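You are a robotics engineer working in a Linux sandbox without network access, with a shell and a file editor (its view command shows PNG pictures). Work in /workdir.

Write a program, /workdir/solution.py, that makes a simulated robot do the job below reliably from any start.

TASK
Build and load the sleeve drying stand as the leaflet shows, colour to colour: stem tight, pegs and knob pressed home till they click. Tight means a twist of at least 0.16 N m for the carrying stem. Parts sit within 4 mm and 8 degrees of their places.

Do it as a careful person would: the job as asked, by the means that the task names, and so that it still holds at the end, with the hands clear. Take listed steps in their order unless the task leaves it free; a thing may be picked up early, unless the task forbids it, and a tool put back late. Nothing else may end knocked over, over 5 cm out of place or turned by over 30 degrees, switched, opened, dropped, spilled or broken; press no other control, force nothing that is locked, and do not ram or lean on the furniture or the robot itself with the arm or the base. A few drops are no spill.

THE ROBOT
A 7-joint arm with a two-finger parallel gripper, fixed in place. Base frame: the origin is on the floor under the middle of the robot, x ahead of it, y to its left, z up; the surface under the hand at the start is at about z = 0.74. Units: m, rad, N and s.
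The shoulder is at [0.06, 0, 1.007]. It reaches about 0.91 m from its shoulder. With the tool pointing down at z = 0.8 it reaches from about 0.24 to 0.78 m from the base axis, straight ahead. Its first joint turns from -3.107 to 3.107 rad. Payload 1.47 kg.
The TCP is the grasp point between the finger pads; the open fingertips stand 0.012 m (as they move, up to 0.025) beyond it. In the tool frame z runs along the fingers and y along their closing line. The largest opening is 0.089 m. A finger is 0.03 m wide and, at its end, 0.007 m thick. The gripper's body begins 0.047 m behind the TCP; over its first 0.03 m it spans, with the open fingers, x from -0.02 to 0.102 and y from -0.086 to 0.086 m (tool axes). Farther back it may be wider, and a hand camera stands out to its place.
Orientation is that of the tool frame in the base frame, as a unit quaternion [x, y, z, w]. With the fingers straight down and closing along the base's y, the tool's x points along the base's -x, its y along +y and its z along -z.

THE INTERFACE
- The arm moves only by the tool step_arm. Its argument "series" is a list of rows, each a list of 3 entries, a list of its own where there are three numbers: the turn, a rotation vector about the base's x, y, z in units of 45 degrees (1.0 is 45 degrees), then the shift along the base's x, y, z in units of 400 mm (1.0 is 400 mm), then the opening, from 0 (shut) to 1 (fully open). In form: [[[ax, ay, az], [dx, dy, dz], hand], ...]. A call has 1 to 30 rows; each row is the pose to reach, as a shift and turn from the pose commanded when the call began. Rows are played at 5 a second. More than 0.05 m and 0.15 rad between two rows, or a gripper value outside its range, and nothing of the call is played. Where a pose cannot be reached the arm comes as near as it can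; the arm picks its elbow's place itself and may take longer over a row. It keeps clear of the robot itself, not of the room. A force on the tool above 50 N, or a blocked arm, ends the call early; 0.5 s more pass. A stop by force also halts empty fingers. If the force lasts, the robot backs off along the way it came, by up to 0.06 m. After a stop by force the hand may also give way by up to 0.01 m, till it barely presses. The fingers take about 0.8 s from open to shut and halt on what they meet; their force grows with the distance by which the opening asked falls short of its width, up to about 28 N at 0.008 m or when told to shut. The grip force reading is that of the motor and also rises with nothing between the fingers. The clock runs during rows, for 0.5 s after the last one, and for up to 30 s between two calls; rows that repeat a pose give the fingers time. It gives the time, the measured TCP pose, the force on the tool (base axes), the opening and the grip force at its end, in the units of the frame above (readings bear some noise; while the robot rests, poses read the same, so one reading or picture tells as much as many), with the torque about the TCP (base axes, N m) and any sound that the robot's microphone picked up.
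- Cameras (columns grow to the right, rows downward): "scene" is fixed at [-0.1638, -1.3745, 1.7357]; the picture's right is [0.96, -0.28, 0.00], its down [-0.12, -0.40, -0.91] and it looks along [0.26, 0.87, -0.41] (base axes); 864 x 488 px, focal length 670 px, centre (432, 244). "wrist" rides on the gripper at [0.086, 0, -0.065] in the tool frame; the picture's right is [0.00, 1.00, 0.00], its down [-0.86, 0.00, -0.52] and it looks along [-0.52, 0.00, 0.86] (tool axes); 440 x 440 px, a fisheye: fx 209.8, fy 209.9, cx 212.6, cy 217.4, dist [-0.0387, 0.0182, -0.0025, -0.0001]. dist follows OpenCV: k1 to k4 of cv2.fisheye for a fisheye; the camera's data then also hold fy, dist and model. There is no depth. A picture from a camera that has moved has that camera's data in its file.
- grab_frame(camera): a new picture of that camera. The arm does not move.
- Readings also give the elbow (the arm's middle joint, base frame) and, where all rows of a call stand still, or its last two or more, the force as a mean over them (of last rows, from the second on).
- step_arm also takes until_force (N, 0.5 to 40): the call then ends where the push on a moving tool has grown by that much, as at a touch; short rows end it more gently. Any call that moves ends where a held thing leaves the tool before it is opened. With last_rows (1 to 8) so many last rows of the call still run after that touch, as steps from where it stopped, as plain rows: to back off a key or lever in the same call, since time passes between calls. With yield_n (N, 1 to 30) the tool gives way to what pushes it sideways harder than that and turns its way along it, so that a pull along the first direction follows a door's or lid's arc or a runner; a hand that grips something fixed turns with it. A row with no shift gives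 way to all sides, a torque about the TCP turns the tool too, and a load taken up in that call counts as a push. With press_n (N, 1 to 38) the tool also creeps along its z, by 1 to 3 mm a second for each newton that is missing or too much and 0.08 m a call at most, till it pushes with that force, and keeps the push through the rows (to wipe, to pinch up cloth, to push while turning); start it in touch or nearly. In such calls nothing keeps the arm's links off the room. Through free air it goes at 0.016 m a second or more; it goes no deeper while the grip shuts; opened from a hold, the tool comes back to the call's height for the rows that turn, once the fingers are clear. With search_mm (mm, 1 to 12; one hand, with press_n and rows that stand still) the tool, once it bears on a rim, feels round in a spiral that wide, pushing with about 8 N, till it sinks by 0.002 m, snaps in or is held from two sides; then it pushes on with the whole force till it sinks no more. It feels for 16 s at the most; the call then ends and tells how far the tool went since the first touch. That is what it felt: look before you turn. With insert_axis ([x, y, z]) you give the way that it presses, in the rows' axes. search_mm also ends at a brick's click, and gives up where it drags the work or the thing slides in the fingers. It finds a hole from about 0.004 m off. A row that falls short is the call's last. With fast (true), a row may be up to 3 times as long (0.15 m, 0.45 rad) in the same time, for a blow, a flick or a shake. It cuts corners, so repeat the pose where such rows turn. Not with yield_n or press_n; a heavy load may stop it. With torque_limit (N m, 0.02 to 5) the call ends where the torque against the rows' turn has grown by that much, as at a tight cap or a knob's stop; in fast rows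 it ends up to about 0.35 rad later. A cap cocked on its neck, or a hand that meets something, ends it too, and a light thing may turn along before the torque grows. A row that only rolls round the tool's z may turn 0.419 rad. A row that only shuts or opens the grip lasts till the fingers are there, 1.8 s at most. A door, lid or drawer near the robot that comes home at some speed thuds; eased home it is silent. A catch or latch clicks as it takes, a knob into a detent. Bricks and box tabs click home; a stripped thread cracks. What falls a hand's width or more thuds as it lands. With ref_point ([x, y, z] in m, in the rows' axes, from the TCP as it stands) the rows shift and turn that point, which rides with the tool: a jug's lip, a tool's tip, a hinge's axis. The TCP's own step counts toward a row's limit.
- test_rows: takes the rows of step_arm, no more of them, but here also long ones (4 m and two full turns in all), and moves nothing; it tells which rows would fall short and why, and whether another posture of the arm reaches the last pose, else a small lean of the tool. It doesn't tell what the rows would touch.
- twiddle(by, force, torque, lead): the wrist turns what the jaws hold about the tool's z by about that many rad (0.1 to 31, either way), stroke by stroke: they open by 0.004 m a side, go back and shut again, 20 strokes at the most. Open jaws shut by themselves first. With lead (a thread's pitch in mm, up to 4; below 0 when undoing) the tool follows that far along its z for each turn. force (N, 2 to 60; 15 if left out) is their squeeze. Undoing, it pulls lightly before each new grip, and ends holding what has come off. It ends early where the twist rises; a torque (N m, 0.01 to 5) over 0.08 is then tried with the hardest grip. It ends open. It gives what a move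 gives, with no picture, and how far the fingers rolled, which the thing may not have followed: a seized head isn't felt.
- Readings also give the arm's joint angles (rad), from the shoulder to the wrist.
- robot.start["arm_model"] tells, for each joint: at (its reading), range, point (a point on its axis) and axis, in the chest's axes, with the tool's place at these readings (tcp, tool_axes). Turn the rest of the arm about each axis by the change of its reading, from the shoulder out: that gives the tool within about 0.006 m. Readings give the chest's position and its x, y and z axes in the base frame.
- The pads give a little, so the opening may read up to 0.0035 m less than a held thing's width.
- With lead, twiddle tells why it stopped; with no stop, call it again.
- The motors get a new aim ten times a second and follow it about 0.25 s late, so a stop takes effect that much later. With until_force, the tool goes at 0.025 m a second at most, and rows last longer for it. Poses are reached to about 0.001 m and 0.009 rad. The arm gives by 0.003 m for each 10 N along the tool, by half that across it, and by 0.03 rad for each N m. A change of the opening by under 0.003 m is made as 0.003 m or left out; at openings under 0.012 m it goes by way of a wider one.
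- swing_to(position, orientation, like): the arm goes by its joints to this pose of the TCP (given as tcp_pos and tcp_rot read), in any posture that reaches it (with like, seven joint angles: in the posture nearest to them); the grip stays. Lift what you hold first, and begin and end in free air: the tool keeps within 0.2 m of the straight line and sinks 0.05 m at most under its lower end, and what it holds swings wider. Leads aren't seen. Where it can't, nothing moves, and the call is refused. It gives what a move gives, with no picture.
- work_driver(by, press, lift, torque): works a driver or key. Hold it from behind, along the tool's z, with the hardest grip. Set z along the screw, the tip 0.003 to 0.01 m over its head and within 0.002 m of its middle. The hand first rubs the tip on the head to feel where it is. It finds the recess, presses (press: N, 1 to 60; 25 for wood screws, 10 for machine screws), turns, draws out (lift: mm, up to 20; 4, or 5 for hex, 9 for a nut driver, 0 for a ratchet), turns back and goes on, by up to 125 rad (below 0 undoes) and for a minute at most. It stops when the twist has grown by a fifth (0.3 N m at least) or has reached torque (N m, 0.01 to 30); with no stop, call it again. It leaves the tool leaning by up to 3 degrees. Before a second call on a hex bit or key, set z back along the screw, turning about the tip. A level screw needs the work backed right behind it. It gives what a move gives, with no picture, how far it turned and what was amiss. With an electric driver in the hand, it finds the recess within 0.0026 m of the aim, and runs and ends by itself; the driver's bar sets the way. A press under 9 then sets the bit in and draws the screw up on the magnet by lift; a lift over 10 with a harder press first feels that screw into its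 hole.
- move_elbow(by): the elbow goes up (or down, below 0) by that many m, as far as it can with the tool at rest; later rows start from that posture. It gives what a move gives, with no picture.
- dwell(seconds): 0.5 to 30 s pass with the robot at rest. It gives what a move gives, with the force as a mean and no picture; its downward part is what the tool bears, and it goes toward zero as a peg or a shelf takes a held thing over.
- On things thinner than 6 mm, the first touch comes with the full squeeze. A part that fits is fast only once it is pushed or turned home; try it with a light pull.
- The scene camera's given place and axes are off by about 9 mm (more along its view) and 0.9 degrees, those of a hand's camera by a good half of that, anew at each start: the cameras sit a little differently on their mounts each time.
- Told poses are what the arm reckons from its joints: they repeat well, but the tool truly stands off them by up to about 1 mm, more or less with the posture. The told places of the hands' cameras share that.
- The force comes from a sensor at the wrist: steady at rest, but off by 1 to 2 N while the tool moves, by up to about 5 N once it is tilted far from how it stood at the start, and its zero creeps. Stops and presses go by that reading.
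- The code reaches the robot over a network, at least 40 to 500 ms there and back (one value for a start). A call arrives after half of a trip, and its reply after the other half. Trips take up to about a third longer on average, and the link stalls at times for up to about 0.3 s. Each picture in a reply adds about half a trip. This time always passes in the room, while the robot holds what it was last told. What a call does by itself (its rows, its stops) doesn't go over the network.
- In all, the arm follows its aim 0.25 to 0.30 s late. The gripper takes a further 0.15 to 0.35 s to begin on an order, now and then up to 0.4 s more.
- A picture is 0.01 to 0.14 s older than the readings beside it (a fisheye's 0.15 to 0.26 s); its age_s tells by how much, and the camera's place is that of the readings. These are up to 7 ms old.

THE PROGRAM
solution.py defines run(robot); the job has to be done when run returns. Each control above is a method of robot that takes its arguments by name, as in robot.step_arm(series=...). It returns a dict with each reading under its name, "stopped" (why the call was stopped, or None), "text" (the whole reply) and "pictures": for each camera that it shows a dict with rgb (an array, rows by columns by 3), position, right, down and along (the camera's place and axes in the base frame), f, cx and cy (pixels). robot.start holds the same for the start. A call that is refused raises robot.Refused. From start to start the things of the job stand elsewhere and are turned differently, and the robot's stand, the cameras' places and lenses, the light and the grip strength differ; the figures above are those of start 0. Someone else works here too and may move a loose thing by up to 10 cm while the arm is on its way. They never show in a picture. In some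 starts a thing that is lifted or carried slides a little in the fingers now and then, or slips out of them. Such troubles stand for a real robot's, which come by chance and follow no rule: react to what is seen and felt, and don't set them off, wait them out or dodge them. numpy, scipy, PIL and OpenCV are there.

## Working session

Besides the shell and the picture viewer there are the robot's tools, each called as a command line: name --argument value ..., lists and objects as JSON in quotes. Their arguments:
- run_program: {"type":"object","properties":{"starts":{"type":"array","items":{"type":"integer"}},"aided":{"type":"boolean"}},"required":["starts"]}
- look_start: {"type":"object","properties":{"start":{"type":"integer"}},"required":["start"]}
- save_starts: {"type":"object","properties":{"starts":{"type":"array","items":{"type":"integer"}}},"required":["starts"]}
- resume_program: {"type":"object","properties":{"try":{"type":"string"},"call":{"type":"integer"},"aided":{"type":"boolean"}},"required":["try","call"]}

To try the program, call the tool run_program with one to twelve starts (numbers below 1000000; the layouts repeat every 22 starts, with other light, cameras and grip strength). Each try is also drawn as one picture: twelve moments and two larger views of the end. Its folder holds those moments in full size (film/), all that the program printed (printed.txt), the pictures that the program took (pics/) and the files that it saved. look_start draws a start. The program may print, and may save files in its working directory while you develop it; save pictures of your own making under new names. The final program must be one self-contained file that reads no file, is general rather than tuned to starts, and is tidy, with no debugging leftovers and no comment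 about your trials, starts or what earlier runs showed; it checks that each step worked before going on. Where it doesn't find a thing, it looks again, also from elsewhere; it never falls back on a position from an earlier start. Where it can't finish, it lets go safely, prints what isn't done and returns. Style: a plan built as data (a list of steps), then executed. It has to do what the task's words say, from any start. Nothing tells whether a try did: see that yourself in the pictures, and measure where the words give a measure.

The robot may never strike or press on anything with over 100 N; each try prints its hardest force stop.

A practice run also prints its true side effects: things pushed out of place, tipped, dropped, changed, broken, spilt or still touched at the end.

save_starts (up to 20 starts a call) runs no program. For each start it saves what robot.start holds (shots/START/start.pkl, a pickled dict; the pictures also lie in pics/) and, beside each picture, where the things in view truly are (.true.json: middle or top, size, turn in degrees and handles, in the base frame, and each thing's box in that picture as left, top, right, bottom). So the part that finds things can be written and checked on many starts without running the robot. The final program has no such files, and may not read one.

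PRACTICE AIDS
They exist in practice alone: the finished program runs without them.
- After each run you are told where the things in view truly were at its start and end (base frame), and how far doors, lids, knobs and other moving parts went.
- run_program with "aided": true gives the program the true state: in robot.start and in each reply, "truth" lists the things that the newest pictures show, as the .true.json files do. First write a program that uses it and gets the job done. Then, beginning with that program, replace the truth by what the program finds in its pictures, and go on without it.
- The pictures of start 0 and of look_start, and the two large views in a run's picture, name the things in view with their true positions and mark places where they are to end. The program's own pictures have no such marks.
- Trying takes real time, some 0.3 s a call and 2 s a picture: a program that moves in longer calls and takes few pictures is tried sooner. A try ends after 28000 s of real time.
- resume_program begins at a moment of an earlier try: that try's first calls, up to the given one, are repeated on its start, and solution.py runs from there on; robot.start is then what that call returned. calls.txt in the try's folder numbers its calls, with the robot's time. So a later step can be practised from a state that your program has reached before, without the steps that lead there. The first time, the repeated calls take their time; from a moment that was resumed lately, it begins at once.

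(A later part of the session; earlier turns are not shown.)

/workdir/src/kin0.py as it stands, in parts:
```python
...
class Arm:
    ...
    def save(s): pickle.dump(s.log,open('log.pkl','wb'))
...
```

run_program --starts '[13]' --aided true

```text
start 13: the program ran to its end; ended at 143 s after 102 calls; force stops 0; side effects: none; picture: runs/006_start13/film.png
truly, at the start (base frame, m): drain plate middle [0.555, 0.34, 0.759], turned -90.0 degrees; pink drip collar middle [0.329, 0.063, 0.754], turned -2.0 degrees; pink washed sleeve middle [0.339, -0.17, 0.799], turned 121.0 degrees; blue drip collar middle [0.293, 0.353, 0.751], turned 90.0 degrees; blue washed sleeve middle [0.523, -0.136, 0.8], turned 92.0 degrees; yellow drip collar middle [0.609, 0.214, 0.754], turned 87.0 degrees; yellow washed sleeve middle [0.434, -0.258, 0.799], turned -109.0 degrees; green drip collar middle [0.426, 0.467, 0.754], turned 64.0 degrees; green washed sleeve middle [0.638, 0.068, 0.799], turned -75.0 degrees; carrying stem middle [0.585, -0.27, 0.807], turned -90.0 degrees; red knob middle [0.366, -0.033, 0.764], turned 12.0 degrees; drying peg middle [0.445, 0.415, 0.806], turned -90.0 degrees; drying peg middle [0.445, 0.357, 0.806], turned -90.0 degrees; drying peg middle [0.445, 0.299, 0.806], turned -90.0 degrees; drying peg middle [0.445, 0.241, 0.806], turned -90.0 degrees; green touch-up pot middle [0.697, 0.34, 0.775], turned -90.0 degrees
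truly, at the end (base frame, m): drain plate middle [0.555, 0.34, 0.759], turned -90.0 degrees; pink drip collar middle [0.329, 0.063, 0.754], turned -2.0 degrees; pink washed sleeve middle [0.339, -0.17, 0.799], turned 121.0 degrees; blue drip collar middle [0.293, 0.353, 0.751], turned 90.0 degrees; blue washed sleeve middle [0.523, -0.136, 0.8], turned 92.0 degrees; yellow drip collar middle [0.609, 0.214, 0.754], turned 87.0 degrees; yellow washed sleeve middle [0.434, -0.258, 0.799], turned -109.0 degrees; green drip collar middle [0.426, 0.467, 0.754], turned 64.0 degrees; green washed sleeve middle [0.638, 0.068, 0.799], turned -75.0 degrees; carrying stem middle [0.585, -0.27, 0.807], turned -90.0 degrees; red knob middle [0.366, -0.033, 0.764], turned 12.0 degrees; drying peg middle [0.445, 0.415, 0.806], turned -90.0 degrees; drying peg middle [0.445, 0.357, 0.806], turned -90.0 degrees; drying peg middle [0.445, 0.299, 0.806], turned -90.0 degrees; drying peg middle [0.445, 0.241, 0.806], turned -90.0 degrees; drying stand work board middle [0.47, 0.07, 0.754], turned -90.0 degrees
swing 5.0s e 0.0000 dq [ 0.03  0.   -0.03 -0.   -0.    0.   -0.  ] dp [-0.6  0.   0.1] None
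time: 12.5  | tcp_pos: [0.2196, -0.3598, 0.9703]  | tcp_rot: [-0.501, 0.866, 0.001, 0.003]  | contact_force: [0.2, 0.1, -0.2]  | mean force: [0.11, 0.07, -0.13]  | ft_torque: [0.0, 0.04, 0.0]  | grip_width: 0.0  | grasp_force: 22.4
swing 2.7s e 0.0000 dq [ 0.06 -0.   -0.05  0.   -0.01  0.    0.01] dp [-0.1 -0.1 -0.1] None
time: 23.7  | tcp_pos: [0.2199, -0.36, 0.9699]  | tcp_rot: [0.965, -0.261, 0.001, -0.001]  | contact_force: [0.0, 0.0, 0.0]  | mean force: [-0.02, 0.14, 0.01]  | ft_torque: [0.01, 0.01, 0.01]  | grip_width: 0.0  | grasp_force: 22.8
swing 4.3s e 0.0000 dq [-0.1   0.    0.1  -0.01  0.    0.   -0.01] dp [ 0.2  0.3 -0.1] None
swing 2.1s e 0.0000 dq [-0.07 -0.    0.07 -0.    0.    0.    0.  ] dp [ 0.  -0.1  0.1] None
swing 4.4s e 0.0000 dq [ 0.03 -0.   -0.02  0.   -0.   -0.    0.  ] dp [ 0.  -0.   0.1] None
swing 2.1s e 0.0000 dq [ 0.06  0.   -0.06 -0.   -0.    0.    0.  ] dp [ 0.5 -0.2 -0.2] None
swing 4.1s e 0.0000 dq [-0.03  0.    0.03 -0.    0.    0.   -0.01] dp [-0.1  0.1 -0.2] None
swing 3.6s e 0.0000 dq [ 0.03  0.   -0.03 -0.   -0.01  0.    0.01] dp [0.4 0.1 0.2] None
swing 2.9s e 0.0000 dq [ 0.  0. -0. -0. -0.  0. -0.] dp [ 0.2 -0.8 -0.1] None
swing 3.2s e 0.0000 dq [ 0.01  0.   -0.01 -0.    0.    0.   -0.  ] dp [0.1 0.3 0.1] None
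swing 2.1s e 0.0000 dq [-0.01  0.    0.02 -0.   -0.01  0.    0.01] dp [-0.3  0.4 -0.1] None
swing 4.5s e 0.0000 dq [-0.01  0.    0.02 -0.   -0.    0.    0.  ] dp [0.4 0.  0. ] None
swing 2.4s e 0.0000 dq [-0.01 -0.    0.01  0.   -0.01 -0.   -0.  ] dp [-0.2 -0.1 -0.5] None
swing 2.6s e 0.0000 dq [ 0.  0. -0. -0. -0.  0.  0.] dp [0.1 0.2 0.5] None
swing 2.7s e 0.0000 dq [-0.03 -0.    0.04  0.   -0.01  0.    0.01] dp [-0.1 -0.8  0.5] None
swing 2.1s e 0.0000 dq [-0.02 -0.    0.02  0.    0.01 -0.   -0.01] dp [-0.3 -0.6  0.1] None
swing 1.6s e 0.0000 dq [-0.   -0.    0.    0.    0.   -0.   -0.01] dp [-0.1 -0.4  0.3] None
swing 3.0s e 0.0000 dq [ 0.    0.   -0.   -0.   -0.01  0.    0.01] dp [ 0.4 -0.9 -0.1] None
```

```bash
cd /workdir; cat > hand.py <<'E'
import pickle,cv2,numpy as np
from scipy.spatial.transform import Rotation as Rot
L=pickle.load(open('runs/006_start13/log.pkl','rb'))
out=[]
H=[x for x in L if x[0]=='hand']
for i in (0,3,4):
    n,o,r=H[i]
    P=o['pictures']['scene']; p=np.array(r['tcp_pos']); R=Rot.from_quat(r['tcp_rot']).as_matrix()
    M=np.array([P['right'],P['down'],P['along']])
    a,b=np.meshgrid(np.arange(-0.11,0.13,0.0004),np.arange(-0.2,0.04,0.0004))
    # plane through the TCP
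    ax=R[:,0] if i>=3 else R[:,1]
    X=p+a[...,None]*ax+b[...,None]*R[:,2]
    c=(X-P['position'])@M.T
    u=c[...,0]/c[...,2]*P['f']+P['cx']; v=c[...,1]/c[...,2]*P['f']+P['cy']
    im=cv2.remap(P['rgb'][...,::-1].copy(),u.astype('f4'),v.astype('f4'),cv2.INTER_CUBIC)
    im=(255*(im/255.)**0.7).astype('u1')
    for k in range(-100,130,20):
        x=int((k+110)/0.4); cv2.line(im,(x,0),(x,600),(0,255,0),1); cv2.putText(im,str(k),(x+1,12),0,0.4,(0,0,255),1)
    for k in range(-180,40,20):
        x=int((k+200)/0.4); cv2.line(im,(0,x),(600,x),(0,255,0),1); cv2.putText(im,str(k),(1,x),0,0.4,(0,0,255),1)
    out.append(im); print(R.T@(P['position']-p), r['grip_width'])
cv2.imwrite('v/a.png',np.hstack(out))
E
python3 hand.py
```

```text
[ 4.92775779e-01 -2.77197025e-04 -2.54858088e-01] 0.0889
[ 0.0009507   0.49388986 -0.25320977] 0.0889
[ 0.00221307  0.49397241 -0.25320991] 0.038
```

View /workdir/v/a.png

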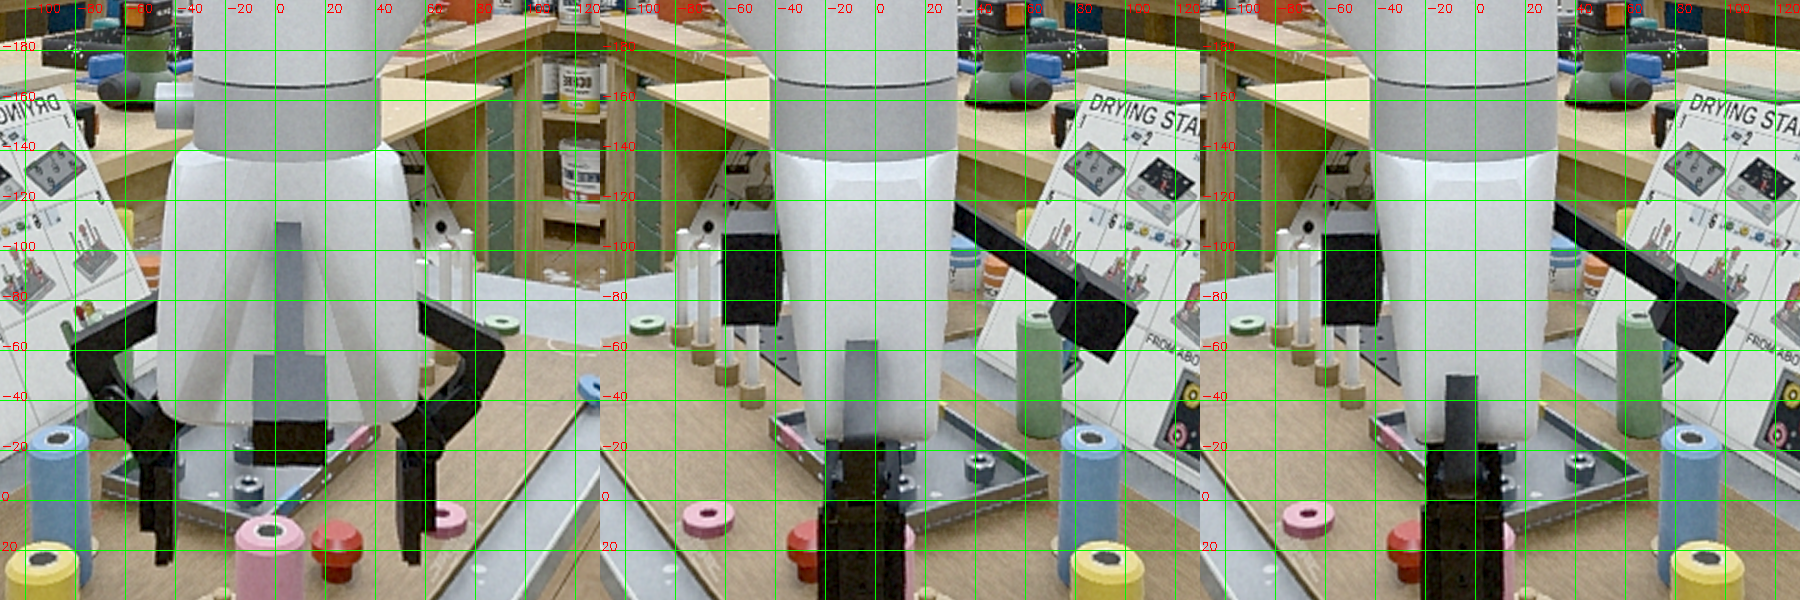

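```bash
cd /workdir; cat > vis0.py <<'E'
import pickle,cv2,numpy as np
from scipy.spatial.transform import Rotation as Rot
def proj(P,X,cal=None):
    M=np.array([P['right'],P['down'],P['along']]); c=(X-P['position'])@M.T
    f,fy,cx,cy=P['f'],P['fy'],P['cx'],P['cy']; k=np.array(P['dist'])
    if cal is not None:
        c=(c-cal[3:6])@Rot.from_rotvec(cal[:3]).as_matrix()
        if len(cal)>6: f=f*(1+cal[6]); fy=fy*(1+cal[6]); cx=cx+cal[7]; cy=cy+cal[8]; k=k+[cal[9],0,0,0]
    r=np.hypot(c[...,0],c[...,1])+1e-12; th=np.arctan2(r,c[...,2]); t2=th*th
    d=th*(1+t2*(k[0]+t2*(k[1]+t2*(k[2]+t2*k[3]))))/r
    return np.stack([cx+f*d*c[...,0],cy+fy*d*c[...,1]],-1)
def warp(P,X,cal=None,img=None):
    uv=proj(P,X,cal).astype('f4')
    return cv2.remap(P['rgb'][...,::-1].copy() if img is None else img,uv[...,0],uv[...,1],cv2.INTER_CUBIC)
def load(run,name): return [o['pictures']['wrist'] for n,o,r in pickle.load(open(f'runs/{run}/log.pkl','rb')) if n in name]
E
python3 -c "
from vis0 import *
def crop(P,X,h,s):
    u,v=proj(P,np.array(X)); M=np.array([[s,0,h*s-u*s],[0,s,h*s-v*s]]); return cv2.warpAffine(P['rgb'][...,::-1].copy(),M,(int(2*h*s),)*2,flags=cv2.INTER_CUBIC)
R='006_start13'
r1=[crop(P,[0.585,-0.27,0.83],73,3) for P in load(R,['stem'])]
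r2=[crop(P,[0.366,-0.033,0.764],43.8,5) for P in load(R,['knob'])]+[crop(load(R,['plate'])[1],[0.555,0.34,0.759],109.5,2)]
r3=[crop(P,[0.5,0.07,0.77],109.5,2) for P in load(R,['tray'])[2:]]
cv2.imwrite('v/a.png',np.vstack([np.hstack([x[:437,:437] for x in r]) for r in (r1,r2,r3)]))
"
```

```text
(no output)
```

View /workdir/v/a.png

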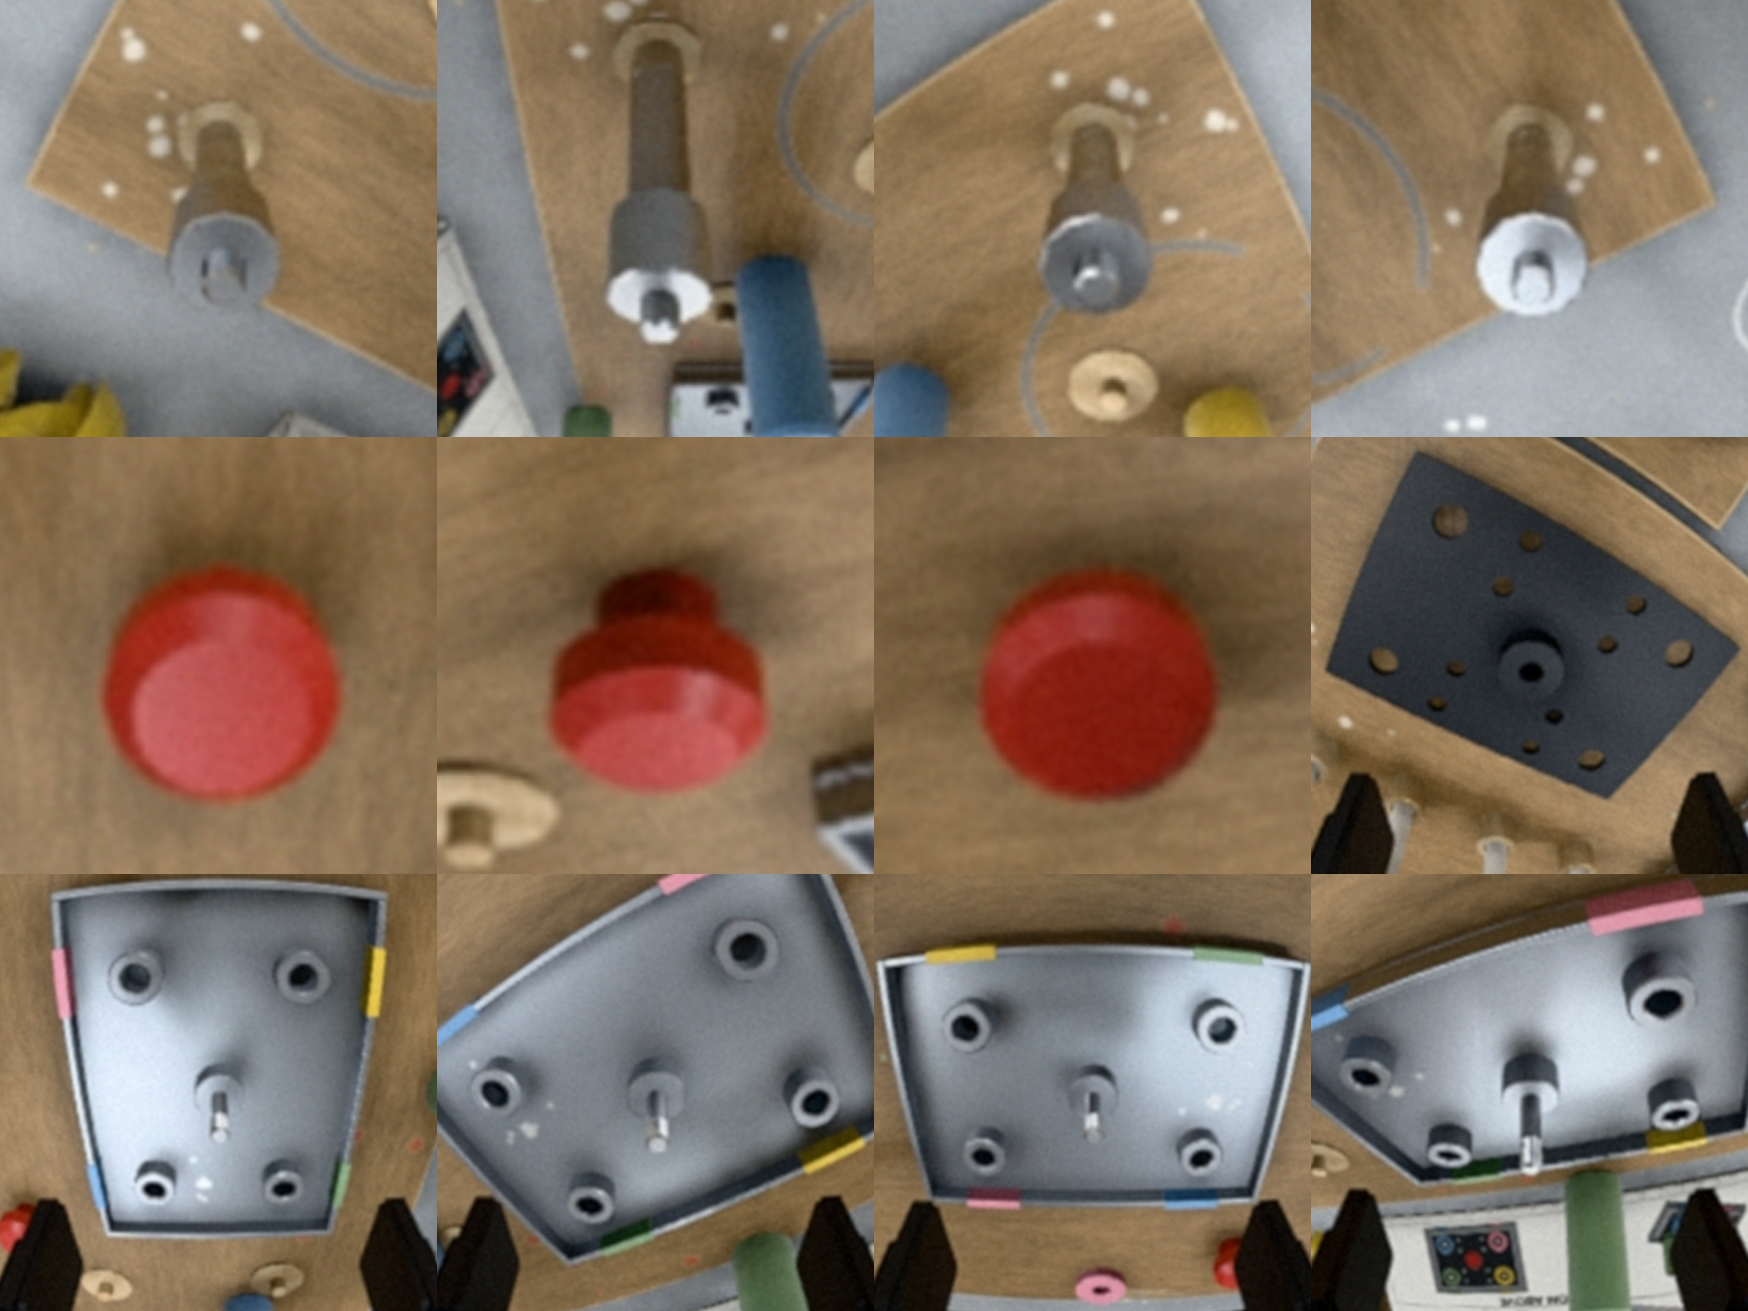

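```bash
cd /workdir; cat > cal0.py <<'E'
from vis0 import *
import time
def handmask():
    m=np.zeros((440,440),'u1'); cv2.circle(m,(215,220),212,1,-1)
    cv2.fillPoly(m,[np.array([[0,330],[70,310],[100,255],[140,255],[152,300],[150,360],[280,360],[278,300],[292,255],[335,255],[365,310],[440,330],[440,440],[0,440]])],0)
    return m
HM=handmask()
def calib(V,o,free,z0=0.749,its=(4,4,3,2,2,1.3,1.3,1.3,1.3,1.3),verbose=True,res=0.001):
    x,y=np.meshgrid(np.arange(-0.2,0.14,res),np.arange(-0.4,0.4,res),indexing='ij')
    th=np.zeros(11); 
    prior=np.array([.01,.01,.01,.005,.005,.005,.02,3,3,.02,.005]); 
    G=[np.log(P['rgb'].astype('f4').mean(2)+10) for P in V]
    W=[]
    for P in V:
        r,g,b=np.moveaxis(cv2.GaussianBlur(P['rgb'].astype('f4'),(0,0),1),2,0)
        W.append((cv2.morphologyEx(((r>1.1*g)&(g>1.15*b)&(r<1.5*g)&(g<1.9*b)).astype('u1'),cv2.MORPH_CLOSE,np.ones((3,3)))*HM).astype('f4'))
    for s in its:
        X=np.stack([x+o[0],y+o[1],0*x+z0+th[10]],-1)
        I=[];M=[];J=[]
        for P,g,w in zip(V,G,W):
            uv=proj(P,X,th[:10]).astype('f4')
            m=cv2.remap(w,uv[...,0],uv[...,1],cv2.INTER_LINEAR)>0.99
            m&=np.linalg.norm(X-P['position'],axis=-1)<0.38
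            m=cv2.erode(m.astype('u1'),np.ones((7,7))).astype('f4')
            a=cv2.remap(g,uv[...,0],uv[...,1],cv2.INTER_CUBIC)
            bl=lambda sg: cv2.GaussianBlur(a*m,(0,0),sg)/(cv2.GaussianBlur(m,(0,0),sg)+1e-6)
            a=bl(s)-bl(2.5*s); m=cv2.GaussianBlur(m,(0,0),2*s)>0.9
            a/=a[m].std()+1e-9
            gx,gy=np.gradient(a,res)
            k=(slice(None,None,2),)*2
            Xs=X[k]; u0=proj(P,Xs,th[:10]); A=np.stack([proj(P,Xs+d,th[:10])-u0 for d in np.eye(3)[:2]*1e-4],-1)/1e-4
            gi=np.einsum('...i,...ij->...j',np.stack([gx[k],gy[k]],-1),np.linalg.inv(A))
            cols=[]
            for i in free:
                t=th.copy(); t[i]+=prior[i]*0.01
                cols.append((gi*(proj(P,Xs+[0,0,t[10]-th[10]],t[:10])-u0)).sum(-1)/0.01)
            I.append(a[k]);M.append(m[k]);J.append(np.stack(cols,-1))
        I=np.array(I);M=np.array(M,'f4');J=np.array(J); M*=M.sum(0)>=2
        w=M
        for _ in range(2):
            mean=(I*w).sum(0)/(w.sum(0)+1e-9); r=I-mean; w=M/(1+(r/1.0)**2)
        J=J-(J*w[...,None]).sum(0)/(w.sum(0)+1e-9)[...,None]
        k=M>0; Jk=J[k]*np.sqrt(w[k])[:,None]; rk=(r*np.sqrt(w))[k]
        H=Jk.T@Jk/20+np.eye(len(free)); d=-np.linalg.solve(H,Jk.T@rk/20+th[free]/prior[free])
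        th[free]+=1.5*d*prior[free]
        if verbose: print(s,k.sum(),'rms %.3f'%r[k].std(),np.degrees(th[:3]).round(2),(th[3:6]*1000).round(2),th[6:10].round(4),'z %.2f'%(th[10]*1000))
    return th
if __name__=='__main__':
    np.set_printoptions(suppress=True,linewidth=200)
    V=load('005_start13',['tray','survey']); t=time.time()
    th=calib(V,[0.5,0.07],[0,1,2,3,4,5]); print(time.time()-t)
    th=calib(V,[0.5,0.07],list(range(11)))
    th=calib(load('006_start13',['tray','plate','knob']),[0.5,0.07],[0,1,2,3,4,5])
    th=calib(load('005_start0',['tray','survey']),[0.6,0.12],list(range(11)))
E
python3 cal0.py
```

```text
4 167766 rms 0.626 [0.25 0.29 0.01] [-1.3  -0.58 -2.15] [0. 0. 0. 0.] z 0.00
4 171125 rms 0.444 [0.33 0.49 0.02] [-2.17 -1.1  -4.12] [0. 0. 0. 0.] z 0.00
3 195741 rms 0.401 [0.28 0.5  0.02] [-2.09 -1.22 -4.97] [0. 0. 0. 0.] z 0.00
2 221237 rms 0.472 [0.25 0.48 0.01] [-1.81 -1.13 -5.43] [0. 0. 0. 0.] z 0.00
2 221519 rms 0.471 [0.22 0.47 0.  ] [-1.75 -1.12 -5.75] [0. 0. 0. 0.] z 0.00
1.3 239995 rms 0.558 [ 0.2   0.47 -0.01] [-1.68 -1.07 -6.  ] [0. 0. 0. 0.] z 0.00
1.3 240176 rms 0.558 [ 0.18  0.47 -0.01] [-1.65 -1.07 -6.2 ] [0. 0. 0. 0.] z 0.00
1.3 240315 rms 0.560 [ 0.17  0.46 -0.02] [-1.63 -1.08 -6.35] [0. 0. 0. 0.] z 0.00
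1.3 240407 rms 0.561 [ 0.16  0.46 -0.02] [-1.62 -1.08 -6.47] [0. 0. 0. 0.] z 0.00
1.3 240456 rms 0.561 [ 0.16  0.46 -0.02] [-1.63 -1.09 -6.56] [0. 0. 0. 0.] z 0.00
12.90665078163147
4 167766 rms 0.626 [0.53 0.39 0.03] [-1.17 -2.25  0.88] [-0.0069  0.4469 -1.8056 -0.0022] z -0.46
4 170779 rms 0.446 [0.21 0.44 0.  ] [-2.15 -1.32 -1.07] [-0.0078 -0.184   0.1737 -0.0031] z 0.26
3 196898 rms 0.400 [0.12 0.51 0.  ] [-1.98 -0.99 -2.19] [-0.0082  0.0569  0.4231 -0.0035] z 0.93
2 223773 rms 0.470 [ 0.04  0.54 -0.  ] [-1.64 -0.68 -3.08] [-0.0076  0.2937  0.6421 -0.0028] z 1.06
2 224277 rms 0.469 [ 0.01  0.55 -0.  ] [-1.57 -0.63 -3.95] [-0.0059  0.3628  0.7071 -0.0027] z 0.98
1.3 242634 rms 0.557 [0.01 0.6  0.  ] [-1.46 -0.6  -4.78] [-0.0042  0.5603  0.6581 -0.0024] z 0.88
1.3 242571 rms 0.557 [0.01 0.61 0.  ] [-1.41 -0.59 -5.43] [-0.0028  0.6336  0.6398 -0.0023] z 0.79
1.3 242468 rms 0.558 [ 0.01  0.61 -0.  ] [-1.38 -0.59 -5.9 ] [-0.0018  0.6631  0.6357 -0.0023] z 0.73
1.3 242343 rms 0.558 [ 0.    0.61 -0.  ] [-1.37 -0.58 -6.24] [-0.0011  0.6763  0.645  -0.0022] z 0.70
1.3 242286 rms 0.559 [-0.01  0.61 -0.  ] [-1.35 -0.57 -6.51] [-0.0005  0.687   0.6612 -0.0022] z 0.67
4 94362 rms 0.673 [-0.06  0.01 -0.03] [ 0.05 -1.5  -2.12] [0. 0. 0. 0.] z 0.00
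4 96385 rms 0.591 [0.06 0.12 0.02] [-0.38 -2.11 -4.35] [0. 0. 0. 0.] z 0.00
3 114372 rms 0.526 [0.12 0.2  0.09] [-0.8  -2.13 -5.41] [0. 0. 0. 0.] z 0.00
2 133989 rms 0.547 [0.13 0.24 0.1 ] [-0.97 -1.93 -5.81] [0. 0. 0. 0.] z 0.00
2 134713 rms 0.549 [0.14 0.28 0.11] [-1.12 -1.75 -6.18] [0. 0. 0. 0.] z 0.00
1.3 149323 rms 0.597 [0.13 0.3  0.11] [-1.21 -1.61 -6.37] [0. 0. 0. 0.] z 0.00
1.3 149630 rms 0.600 [0.13 0.32 0.11] [-1.3  -1.52 -6.56] [0. 0. 0. 0.] z 0.00
1.3 149989 rms 0.603 [0.13 0.34 0.1 ] [-1.38 -1.45 -6.71] [0. 0. 0. 0.] z 0.00
1.3 150273 rms 0.606 [0.14 0.36 0.09] [-1.44 -1.4  -6.83] [0. 0. 0. 0.] z 0.00
1.3 150469 rms 0.607 [0.14 0.37 0.08] [-1.47 -1.37 -6.93] [0. 0. 0. 0.] z 0.00
4 186763 rms 0.722 [-0.59  0.04  0.09] [-2.1   1.67 -0.08] [ 0.0029 -0.3882  2.0703 -0.0019] z 0.87
4 188679 rms 0.639 [-0.89  0.05  0.15] [-2.91  0.96  1.3 ] [ 0.0053 -0.2675  1.9951 -0.007 ] z 1.64
3 205517 rms 0.588 [-1.07  0.1   0.15] [-2.46  0.87  3.  ] [ 0.0048  0.3352  2.5367 -0.0063] z 1.56
2 221490 rms 0.607 [-1.02  0.15  0.13] [-2.18  0.83  4.35] [ 0.0032  0.6808  2.3812 -0.0045] z 1.20
2 219315 rms 0.586 [-0.93  0.17  0.12] [-1.95  0.39  5.29] [ 0.0029  0.8784  1.9648 -0.0032] z 0.88
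1.3 231405 rms 0.644 [-0.86  0.16  0.11] [-1.88  0.22  5.53] [ 0.0031  0.9001  1.6848 -0.0022] z 0.67
1.3 229666 rms 0.636 [-0.82  0.15  0.1 ] [-1.81  0.06  5.77] [ 0.0033  0.8991  1.5    -0.0017] z 0.57
1.3 228613 rms 0.629 [-0.79  0.14  0.1 ] [-1.76 -0.07  6.04] [ 0.0032  0.8727  1.3567 -0.0015] z 0.53
1.3 227799 rms 0.623 [-0.77  0.13  0.1 ] [-1.74 -0.16  6.27] [ 0.0032  0.8496  1.2476 -0.0014] z 0.52
1.3 227219 rms 0.618 [-0.75  0.12  0.09] [-1.72 -0.23  6.5 ] [ 0.0031  0.8255  1.1634 -0.0014] z 0.52
```

```bash
cd /workdir; cat > cal1.py <<'E'
from cal0 import *
from scipy.optimize import least_squares
def matches(V,o,th,z0=0.749,S=10,N=40,res=0.001,sig=1.2):
    x,y=np.meshgrid(np.arange(-0.2,0.14,res),np.arange(-0.4,0.4,res),indexing='ij')
    X=np.stack([x+o[0],y+o[1],0*x+z0+th[10]],-1)
    I=[];M=[]
    for P in V:
        f=P['rgb'].astype('f4'); r,g,b=np.moveaxis(cv2.GaussianBlur(f,(0,0),1),2,0)
        w=(cv2.morphologyEx(((r>1.1*g)&(g>1.15*b)&(r<1.5*g)&(g<1.9*b)).astype('u1'),cv2.MORPH_CLOSE,np.ones((7,7)))*HM).astype('f4')
        uv=proj(P,X,th[:10]).astype('f4')
        m=(cv2.remap(w,uv[...,0],uv[...,1],cv2.INTER_LINEAR)>0.99)&(np.linalg.norm(X-P['position'],axis=-1)<0.36)
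        a=cv2.remap(np.log(f.mean(2)+10),uv[...,0],uv[...,1],cv2.INTER_CUBIC)
        I.append(cv2.GaussianBlur(a,(0,0),sig)-cv2.GaussianBlur(a,(0,0),3*sig)); M.append(cv2.erode(m.astype('u1'),np.ones((9,9))))
    out=[]
    for i in range(S,X.shape[0]-N-S,N*2//3):
        for j in range(S,X.shape[1]-N-S,N*2//3):
            c=X[i:i+N,j:j+N].mean((0,1))
            ks=sorted([k for k in range(len(V)) if M[k][i:i+N,j:j+N].all()],key=lambda k:np.linalg.norm(V[k]['position']-c))
            for k in ks[1:]:
                C=cv2.matchTemplate(I[k][i-S:i+N+S,j-S:j+N+S],I[ks[0]][i:i+N,j:j+N],cv2.TM_CCOEFF_NORMED)
                a,b=np.unravel_index(C.argmax(),C.shape)
                if C[a,b]<0.55 or min(a,b)==0 or max(a,b)==2*S: continue
                c3=C[a-1:a+2,b-1:b+2].astype(float); g=np.array([c3[2,1]-c3[0,1],c3[1,2]-c3[1,0]])/2
                xy=(c3[2,2]+c3[0,0]-c3[0,2]-c3[2,0])/4
                H=-np.array([[c3[2,1]+c3[0,1]-2*c3[1,1],xy],[xy,c3[1,2]+c3[1,0]-2*c3[1,1]]])
                if np.linalg.eigvalsh(H)[0]<0.005: continue
                d=np.array([a-S,b-S])+np.linalg.solve(H,g)
                out.append((ks[0],proj(V[ks[0]],c,th[:10]),k,proj(V[k],c+np.r_[d,0]*res,th[:10]),np.linalg.cholesky(H/0.15).T))
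    return out
def ground(V,k,uv,th,z0=0.749,dv=None):
    P=V[0]; f=P['f']*(1+th[6]); kk=np.array(P['dist'])+[th[9],0,0,0]
    m=(uv-[P['cx']+th[7],P['cy']+th[8]])/[f,f*P['fy']/P['f']]; rd=np.linalg.norm(m,axis=1); t=rd.copy()
    for _ in range(6): t2=t*t; t=rd/(1+t2*(kk[0]+t2*(kk[1]+t2*(kk[2]+t2*kk[3]))))
    d=np.c_[m/rd[:,None]*np.sin(t)[:,None],np.cos(t)]@Rot.from_rotvec(th[:3]).as_matrix().T
    Ms=np.array([[P['right'],P['down'],P['along']] for P in V])[k]; p=np.array([P['position'] for P in V])[k]+th[3:6]@Ms
    if dv is not None: p=p+dv[k]
    d=np.einsum('ni,nij->nj',d,Ms)
    return (p+d*((z0+th[10]-p[:,2])/d[:,2])[:,None])[:,:2]
def calib(V,o,free,perview=0.0):
    th=np.zeros(11); prior=np.array([.01,.01,.01,.005,.005,.005,.02,3,3,.02,.005])
    for S in (12,4):
        m=matches(V,o,th,S=S); a,ua,b,ub,W=map(np.array,zip(*m))
        def f(v):
            t=th.copy(); t[free]=v[:len(free)]*prior[free]; dv=v[len(free):].reshape(-1,3)*perview if perview else None
            return np.r_[np.einsum('nij,nj->ni',W,ground(V,a,ua,t,dv=dv)-ground(V,b,ub,t,dv=dv)).ravel()/0.0002,v]
        s=least_squares(f,np.r_[th[free]/prior[free],np.zeros(3*len(V) if perview else 0)],loss='soft_l1'); th[free]=s.x[:len(free)]*prior[free]
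    print(len(m),'med %.3f'%(np.median(np.abs(s.fun))*0.2),np.degrees(th[:3]).round(2),(th[3:6]*1000).round(2),th[6:10].round(4),'z %.2f'%(th[10]*1000))
    if perview: print((s.x[len(free):].reshape(-1,3)*perview*1000).round(2).T)
    return th
if __name__=='__main__':
    np.set_printoptions(suppress=True,linewidth=200)
    for V,o in ((load('005_start13',['tray','survey']),[0.5,0.07]),(load('006_start13',['tray','plate','knob','stem']),[0.5,0.07]),(load('005_start0',['tray','survey']),[0.6,0.12])):
        t=time.time()
        calib(V,o,[0,1,2,3,4,5]); print(time.time()-t)
        calib(V,o,list(range(11)))
        calib(V,o,list(range(11)),0.0003)
E
python3 cal1.py
```

```text
276 med 0.215 [ 0.08  0.47 -0.  ] [-1.79 -1.3  -7.27] [0. 0. 0. 0.] z 0.00
1.2691850662231445
279 med 0.216 [-0.42  0.78  0.05] [-1.28 -0.03 -9.12] [0.0046 1.4584 2.4509 0.0011] z 0.11
284 med 0.142 [-0.13  0.76  0.03] [-0.66 -1.17 -8.37] [ 0.0043  1.7264  0.8004 -0.0018] z 0.10
[[ 0.34 -0.1   0.06  0.02 -0.32 -0.04  0.05 -0.22  0.07  0.19 -0.12 -0.22  0.07  0.23 -0.2   0.    0.2   0.  ]
 [ 0.01 -0.05  0.01  0.04  0.08  0.18  0.07  0.14 -0.07 -0.23  0.09 -0.3   0.52 -0.08  0.11 -0.43 -0.11  0.  ]
 [ 0.13 -0.   -0.02  0.4   0.42 -0.09 -0.14 -0.1  -0.14  0.21 -0.19  0.24 -0.24 -0.05  0.03 -0.2   0.02  0.  ]]
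225 med 0.231 [ 0.02  0.41 -0.06] [-1.62 -1.52 -7.71] [0. 0. 0. 0.] z 0.00
1.0093729496002197
226 med 0.211 [ 0.05  0.65 -0.06] [-1.52 -1.31 -9.03] [ 0.0041  0.8978 -0.1278 -0.0006] z 0.39
225 med 0.133 [ 0.05  0.55 -0.01] [-1.52 -1.4  -8.83] [ 0.0028  0.5316 -0.183  -0.0004] z 0.45
[[ 0.2   0.21 -0.1   0.1  -0.01  0.12 -0.1   0.13  0.33 -0.03 -0.2  -0.34 -0.21 -0.   -0.02 -0.07]
 [ 0.   -0.28  0.02  0.11  0.04  0.07 -0.17 -0.08 -0.08 -0.01 -0.19 -0.19  0.13  0.35  0.    0.49]
 [-0.21  0.09 -0.15 -0.16 -0.22  0.17  0.06  0.11 -0.03  0.16  0.17  0.09  0.08 -0.38  0.06 -0.03]]
331 med 0.235 [-0.48 -0.1   0.07] [-1.87 -1.01  8.16] [0. 0. 0. 0.] z 0.00
1.1050338745117188
329 med 0.238 [-1.01  0.21  0.14] [-1.38  0.44  7.04] [0.003  1.4059 2.744  0.0012] z 0.10
328 med 0.163 [-0.85  0.11  0.17] [-1.29 -0.69  7.16] [ 0.0055  1.1279  1.657  -0.0009] z -0.11
[[ 0.11  0.14 -0.05  0.15 -0.26 -0.25 -0.17 -0.    0.08  0.25 -0.36 -0.38  0.39 -0.06 -0.    0.43]
 [ 0.23 -0.43 -0.08  0.23  0.18  0.08 -0.26 -0.09  0.12  0.01  0.2  -0.04  0.54 -0.44  0.   -0.46]
 [ 0.05  0.04  0.43 -0.02  0.07 -0.2  -0.02 -0.23 -0.27 -0.21  0.22  0.37  0.02 -0.07 -0.    0.01]]
```

```bash
cd /workdir; cat > meas.py <<'E'
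from cal1 import *
np.set_printoptions(suppress=True,linewidth=200,precision=2)
V6=load('006_start13',['tray','plate','knob','stem']); V5=load('005_start13',['tray','survey'])
th=calib(V5+V6,[0.5,0.07],list(range(10)),0.0003)[:10]
np.save('th13.npy',th)
def circ(c,r,n=36):
    a=np.arange(n)*2*np.pi/n; return np.array(c)+np.c_[r*np.cos(a),r*np.sin(a),0*a], np.c_[-np.sin(a),np.cos(a),0*a]
def seg(a,b,n=20):
    a,b=np.array(a,float),np.array(b,float); return a+np.linspace(0.1,0.9,n)[:,None]*(b-a), np.tile((b-a)/np.linalg.norm(b-a),(n,1))
def fit(V,model,x0,org,W=(3,2,1.5,1.5),mask=None):
    x=np.array(x0,float); org=np.array(org)
    for w in W:
        obs=[]
        for P in V:
            X,T=model(x,(P['position']-org)*1000); X=X/1000+org
            uv=proj(P,X,th); t=proj(P,X+T*1e-4,th)-uv; t/=np.linalg.norm(t,axis=1)[:,None]; n=t[:,::-1]*[1,-1]
            s=np.arange(-w,w+.01,0.25); im=cv2.GaussianBlur(P['rgb'].astype('f4'),(0,0),0.6)
            q=(uv[:,None]+s[None,:,None]*n[:,None]).astype('f4')
            g=lambda q:cv2.remap(im,q[...,0],q[...,1],cv2.INTER_CUBIC)
            G=np.linalg.norm(g(q+0.5*n[:,None].astype('f4'))-g(q-0.5*n[:,None].astype('f4')),axis=2)
            k=G.argmax(1); ok=(k>0)&(k<len(s)-1)&(G.max(1)>8)&(cv2.remap(HM,q[...,0],q[...,1],0).min(1)>0)
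            obs.append((P,uv+s[k][:,None]*n,n,ok))
        def f(x): return np.concatenate([((proj(P,model(x,(P['position']-org)*1000)[0]/1000+org,th)-uv)*n).sum(1)[ok] for P,uv,n,ok in obs])
        s=least_squares(f,x,loss='cauchy',f_scale=0.3,diff_step=None,x_scale=1.0); x=s.x
    return x,len(s.fun),round(float(np.median(abs(s.fun))),2)
cat=lambda L:(np.vstack([l[0] for l in L]),np.vstack([l[1] for l in L]))
if __name__=='__main__':
  T=load('006_start13',['tray'])
  for sx in (1,-1):
    for sy in (1,-1):
        print('socket in/out',fit(T,lambda x,c:cat([circ(x[:3],x[3]),circ(x[:3],x[4])]),[36*sx,62*sy,17,6.3,11],[0.5,0.07,0.749],W=(5,4,3,2,1.5,1.5)))
  Pl=load('006_start13',['plate'])
  def rect(x): 
    c=[[x[0]+sx*x[3],x[1]+sy*x[4],x[2]] for sx,sy in ((1,1),(1,-1),(-1,-1),(-1,1))]; return cat([seg(c[i],c[i-1]) for i in range(4)])
  print('plate',fit(Pl,lambda x,c:rect(x),[0,0,2,56,84],[0.555,0.34,0.749]))
  for sx in (1,-1):
    for sy in (1,-1):
        print('plate hole',fit(Pl,lambda x,c:circ(x[:3],x[3]),[36*sx,62*sy,2,6.5],[0.555,0.34,0.749],W=(5,4,3,2,1.5)))
  print('hub',fit(Pl,lambda x,c:cat([circ(x[:3],x[3]),circ(x[:3],x[4])]),[0,0,20,4.5,13],[0.555,0.34,0.749]))
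  def top(V,org,z,h=120,res=0.25):
    x,y=np.meshgrid(np.arange(-80,80,res),np.arange(-h,h,res),indexing='ij'); X=np.stack([x,y,0*x+z],-1)/1000+org
    im=np.mean([warp(P,X,th).astype('f4') for P in V],0).clip(0,255).astype('u1')
    for k in range(-h,h,20): cv2.line(im,(int((k+h)/res),0),(int((k+h)/res),12),(0,255,0)); cv2.putText(im,str(k),(int((k+h)/res),25),0,0.4,(0,255,0))
    for k in range(-80,80,20): cv2.line(im,(0,int((k+80)/res)),(12,int((k+80)/res)),(0,255,0)); cv2.putText(im,str(k),(14,int((k+80)/res)),0,0.4,(0,255,0))
    return im
  cv2.imwrite('v/a.png',np.hstack([top(T[2:5],[0.5,0.07,0.749],17,110),top(Pl,[0.555,0.34,0.749],3,100)]))
E
python3 meas.py
```

```text
603 med 0.148 [ 0.03  0.51 -0.  ] [-1.44 -1.59 -8.12] [ 0.    0.36 -0.03 -0.  ] z 0.00
[[ 0.23 -0.03  0.06 -0.05 -0.34  0.02  0.1  -0.05  0.05  0.23 -0.08  0.01  0.05  0.33  0.48 -0.19  0.76  0.    0.3   0.16 -0.25  0.03 -0.14 -0.02 -0.08 -0.04  0.21  0.02 -0.18 -0.41 -0.4  -0.03
  -0.27 -0.05]
 [-0.03 -0.22  0.12  0.09  0.1   0.06  0.13  0.11  0.06 -0.12  0.09 -0.07  0.33 -0.23  0.11 -0.3  -0.05  0.    0.01 -0.24  0.02  0.01  0.15 -0.01 -0.44 -0.09 -0.18 -0.2  -0.33 -0.13  0.14  0.42
   0.16  0.7 ]
 [ 0.13  0.02 -0.08  0.02  0.32 -0.26 -0.28 -0.07 -0.41  0.   -0.32  0.28  0.21  0.08 -0.05  0.09 -0.01 -0.   -0.2   0.03 -0.17 -0.28 -0.17  0.19 -0.01  0.15  0.07  0.13  0.    0.17  0.08 -0.31
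   0.07 -0.  ]]
socket in/out (array([35.88, 58.24, 20.96,  6.22,  6.25]), 427, 0.24)
socket in/out (array([ 35.6 , -57.92,  21.07,   6.31,   6.3 ]), 432, 0.38)
socket in/out (array([-36.23,  58.23,  21.11,   6.34,   6.35]), 426, 0.27)
socket in/out (array([-36.28, -57.75,  21.24,   6.16,   6.17]), 411, 0.29)
plate (array([-0.29, -0.35,  3.85, 56.32, 84.23]), 239, 0.23)
plate hole (array([35.84, 57.53,  1.8 ,  6.32]), 93, 0.24)
plate hole (array([ 35.77, -58.12,   2.35,   5.82]), 108, 0.25)
plate hole (array([-36.  ,  57.75,   1.83,   6.37]), 106, 0.24)
plate hole (array([-36.29, -57.82,   2.35,   5.87]), 108, 0.25)
hub (array([-0.09,  0.16, 19.21,  4.61, 13.51]), 194, 0.25)
```

View /workdir/v/a.png

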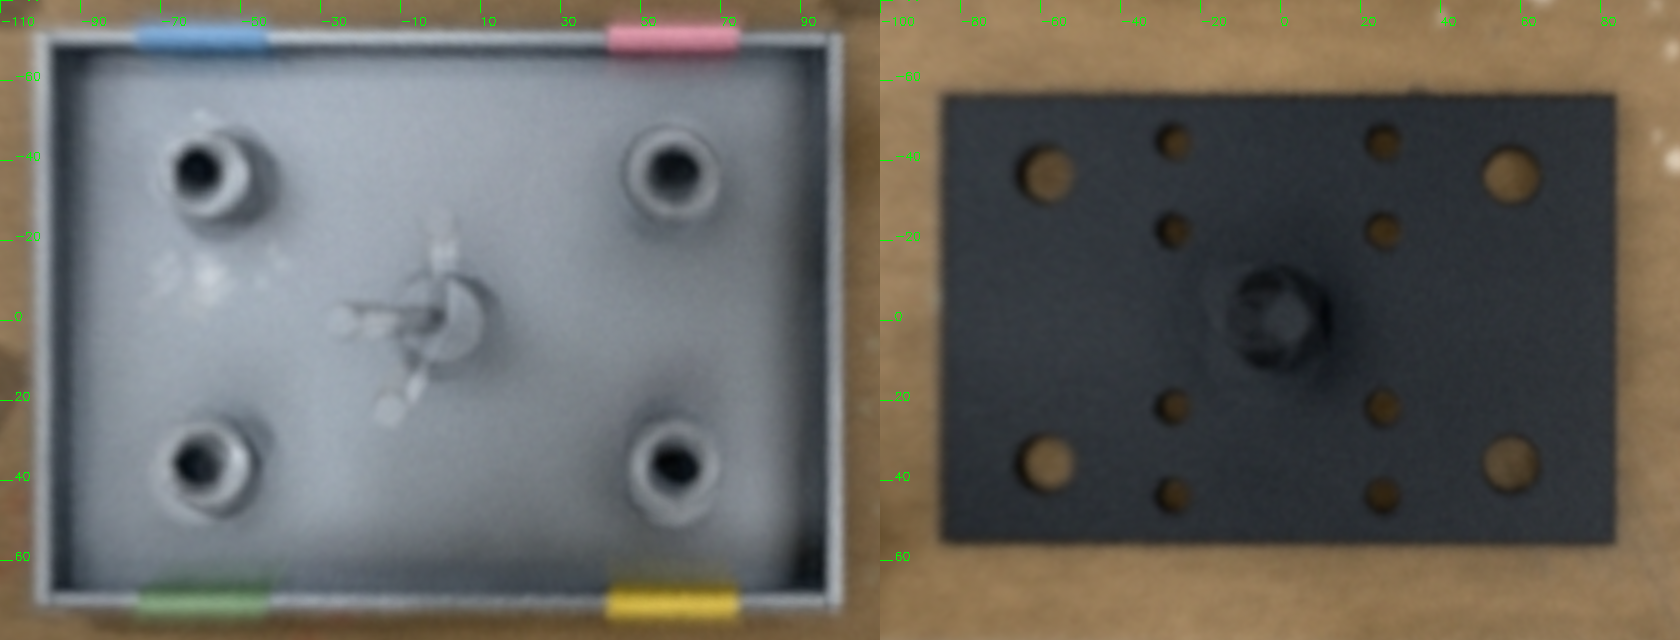

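```bash
cd /workdir; cat > meas2.py <<'E'
from meas import *
def side(r,z0,z1,c,cam,n=12):
    d=cam[:2]-np.array(c[:2]); D=np.linalg.norm(d); a=np.arctan2(d[1],d[0]); b=np.arccos(min(r/D,1))
    return cat([seg([c[0]+r*np.cos(a+s*b),c[1]+r*np.sin(a+s*b),z0],[c[0]+r*np.cos(a+s*b),c[1]+r*np.sin(a+s*b),z1],n) for s in (1,-1)])
def arc(c,r,cam,half=1.2,back=False,n=15):
    d=cam[:2]-np.array(c[:2]); a=np.arctan2(d[1],d[0])+np.linspace(-half,half,n)+back*np.pi
    return np.array(c)+np.c_[r*np.cos(a),r*np.sin(a),0*a], np.c_[-np.sin(a),np.cos(a),0*a]
S=load('006_start13',['stem']); o=[0.585,-0.27,0.749]
print('stem head top',fit(S,lambda x,c:circ(x[:3],x[3]),[0,0,103,13.3],o))
print('stem pin top',fit(S,lambda x,c:circ(x[:3],x[3]),[0,0,113,4],o))
print('stem shaft',fit(S,lambda x,c:side(x[2],10,55,x,c),[0,0,9.5],o))
print('stem head low',fit(S[1:2],lambda x,c:arc([0,0,x[0]],13.3,c),[80],o,W=(6,4,3)))
print('stem pad',fit(S,lambda x,c:arc([0,0,x[0]],x[1],c),[3,18],o,W=(4,3,2)))
K=load('006_start13',['knob']); o=[0.366,-0.033,0.749]
print('knob top',fit(K,lambda x,c:circ(x[:3],x[3]),[0,0,31,13],o))
print('knob shoulder',fit(K[1:2],lambda x,c:arc([0,0,x[0]],x[1],c,1.5),[25,18],o))
print('knob under',fit(K[1:2],lambda x,c:arc([0,0,x[0]],18,c,1.5),[15],o,W=(6,4,3)))
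print('knob neck',fit(K[1:2],lambda x,c:arc([0,0,0],x[0],c,1.5),[10],o,W=(4,3)))
A=V5+V6
def near(o,d=0.26): return [P for P in A if np.linalg.norm(P['position']-o)<d and HM[tuple(proj(P,np.array(o)+[0,0,0.05],th).round().astype(int).clip(0,439)[::-1])]]
for o in ([0.339,-0.17,0.749],[0.434,-0.258,0.749],[0.638,0.068,0.749]):
    N=near(o,0.33); print(len(N))
    print('sleeve hole',fit(N,lambda x,c:circ(x[:3],x[3]),[0,0,100,7.5],o))
    print('sleeve side',fit(N,lambda x,c:side(x[2],10,90,x,c),[0,0,19],o))
    print('sleeve far top',fit(N,lambda x,c:arc([0,0,x[0]],x[1],c,1.2,True),[97,19],o))
for o in ([0.329,0.063,0.749],[0.609,0.214,0.749]):
    N=near(o); print(len(N))
    print('collar hole',fit(N,lambda x,c:circ(x[:3],x[3]),[0,0,10,7],o))
    print('collar out',fit(N,lambda x,c:cat([arc([x[0],x[1],10],x[2],c,1.4,True),arc([x[0],x[1],0],x[2],c,1.4)]),[0,0,19],o))
for y in (0.241,0.299):
    o=[0.445,y,0.749]; N=near(o,0.3); print(len(N))
    print('peg',fit(N,lambda x,c:side(x[2],30,105,x,c),[0,0,6],o))
    print('peg top',fit(N,lambda x,c:circ(x[:3],x[3]),[0,0,115,5],o))
    print('holder top',fit(N,lambda x,c:arc([0,0,x[0]],x[1],c,2),[20,11],o))
T=load('006_start13',['tray'])
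print('stud top',fit(T,lambda x,c:circ(x[:3],x[3]),[0,0,54,3.5],[0.5,0.07,0.749]))
print('rim',fit(T,lambda x,c:cat([seg([sx*x[1],-38,x[0]],[sx*x[1],38,x[0]]) for sx in (1,-1)]+[seg([-70,sy*x[2],x[0]],[70,sy*x[2],x[0]]) for sy in (1,-1)]),[17,72,100],[0.5,0.07,0.749]))
def crop(P,X,h,s):
    u,v=proj(P,np.array(X),th); M=np.array([[s,0,h*s-u*s],[0,s,h*s-v*s]]); return cv2.warpAffine(P['rgb'][...,::-1].copy(),M,(int(2*h*s),)*2,flags=cv2.INTER_CUBIC)[:400,:400]
def best(o,k=0): return sorted(near(o,0.5),key=lambda P:np.linalg.norm(P['position']-o))[k]
cv2.imwrite('v/a.png',np.hstack([crop(best(np.array(o),k),o,h,200/h) for o,h,k in (([0.445,0.27,0.81],80,0),([0.445,0.27,0.81],80,2),([0.638,0.068,0.81],80,0),([0.329,0.063,0.755],50,0))]))
E
python3 meas2.py | tail -n +7
```

```text
   0.07 -0.  ]]
stem head top (array([ -0.3 ,   0.1 , 101.57,  13.3 ]), 119, 0.32)
stem pin top (array([ -0.45,  -0.7 , 112.79,   4.33]), 95, 0.36)
stem shaft (array([-0.38,  0.01,  8.8 ]), 94, 0.24)
stem head low (array([77.99]), 14, 0.35)
stem pad (array([ 2.43, 15.77]), 57, 0.28)
knob top (array([-0.19,  0.12, 30.96, 12.98]), 72, 0.24)
knob shoulder (array([25.62, 17.71]), 13, 0.07)
knob under (array([16.17]), 15, 0.28)
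knob neck (array([10.39]), 15, 0.18)
4
sleeve hole (array([  0.47,   0.05, 100.39,   7.17]), 90, 0.22)
sleeve side (array([ 0.07,  0.05, 19.9 ]), 90, 0.25)
sleeve far top (array([99.88, 17.94]), 38, 0.2)
4
sleeve hole (array([-0.15,  0.19, 99.15,  7.01]), 123, 0.23)
sleeve side (array([-0.08,  0.15, 20.09]), 78, 0.21)
sleeve far top (array([99.34, 17.76]), 40, 0.18)
12
sleeve hole (array([-0.36, -0.08, 99.2 ,  7.28]), 372, 0.25)
sleeve side (array([-0.77,  0.02, 19.93]), 236, 0.26)
sleeve far top (array([97.95, 18.71]), 133, 0.41)
3
collar hole (array([0.13, 0.22, 9.19, 6.5 ]), 108, 0.23)
collar out (array([-0.09,  0.12, 18.33]), 75, 0.23)
4
collar hole (array([-0.35, -0.15,  9.4 ,  6.44]), 144, 0.18)
collar out (array([-0.2 , -0.34, 18.38]), 90, 0.22)
9
peg (array([-0.16, -0.14,  6.18]), 189, 0.25)
peg top (array([  0.09,   0.04, 113.86,   6.02]), 204, 0.26)
holder top (array([19.06, 11.82]), 123, 0.22)
3
peg (array([0.12, 0.25, 6.16]), 57, 0.2)
peg top (array([ -41.2 , -134.13,  -12.63,   15.32]), 36, 0.24)
holder top (array([19.44, 11.76]), 42, 0.25)
stud top (array([-0.28, -0.02, 53.78,  2.76]), 178, 0.24)
rim (array([ 14.84,  71.86, 100.  ]), 352, 0.45)
```

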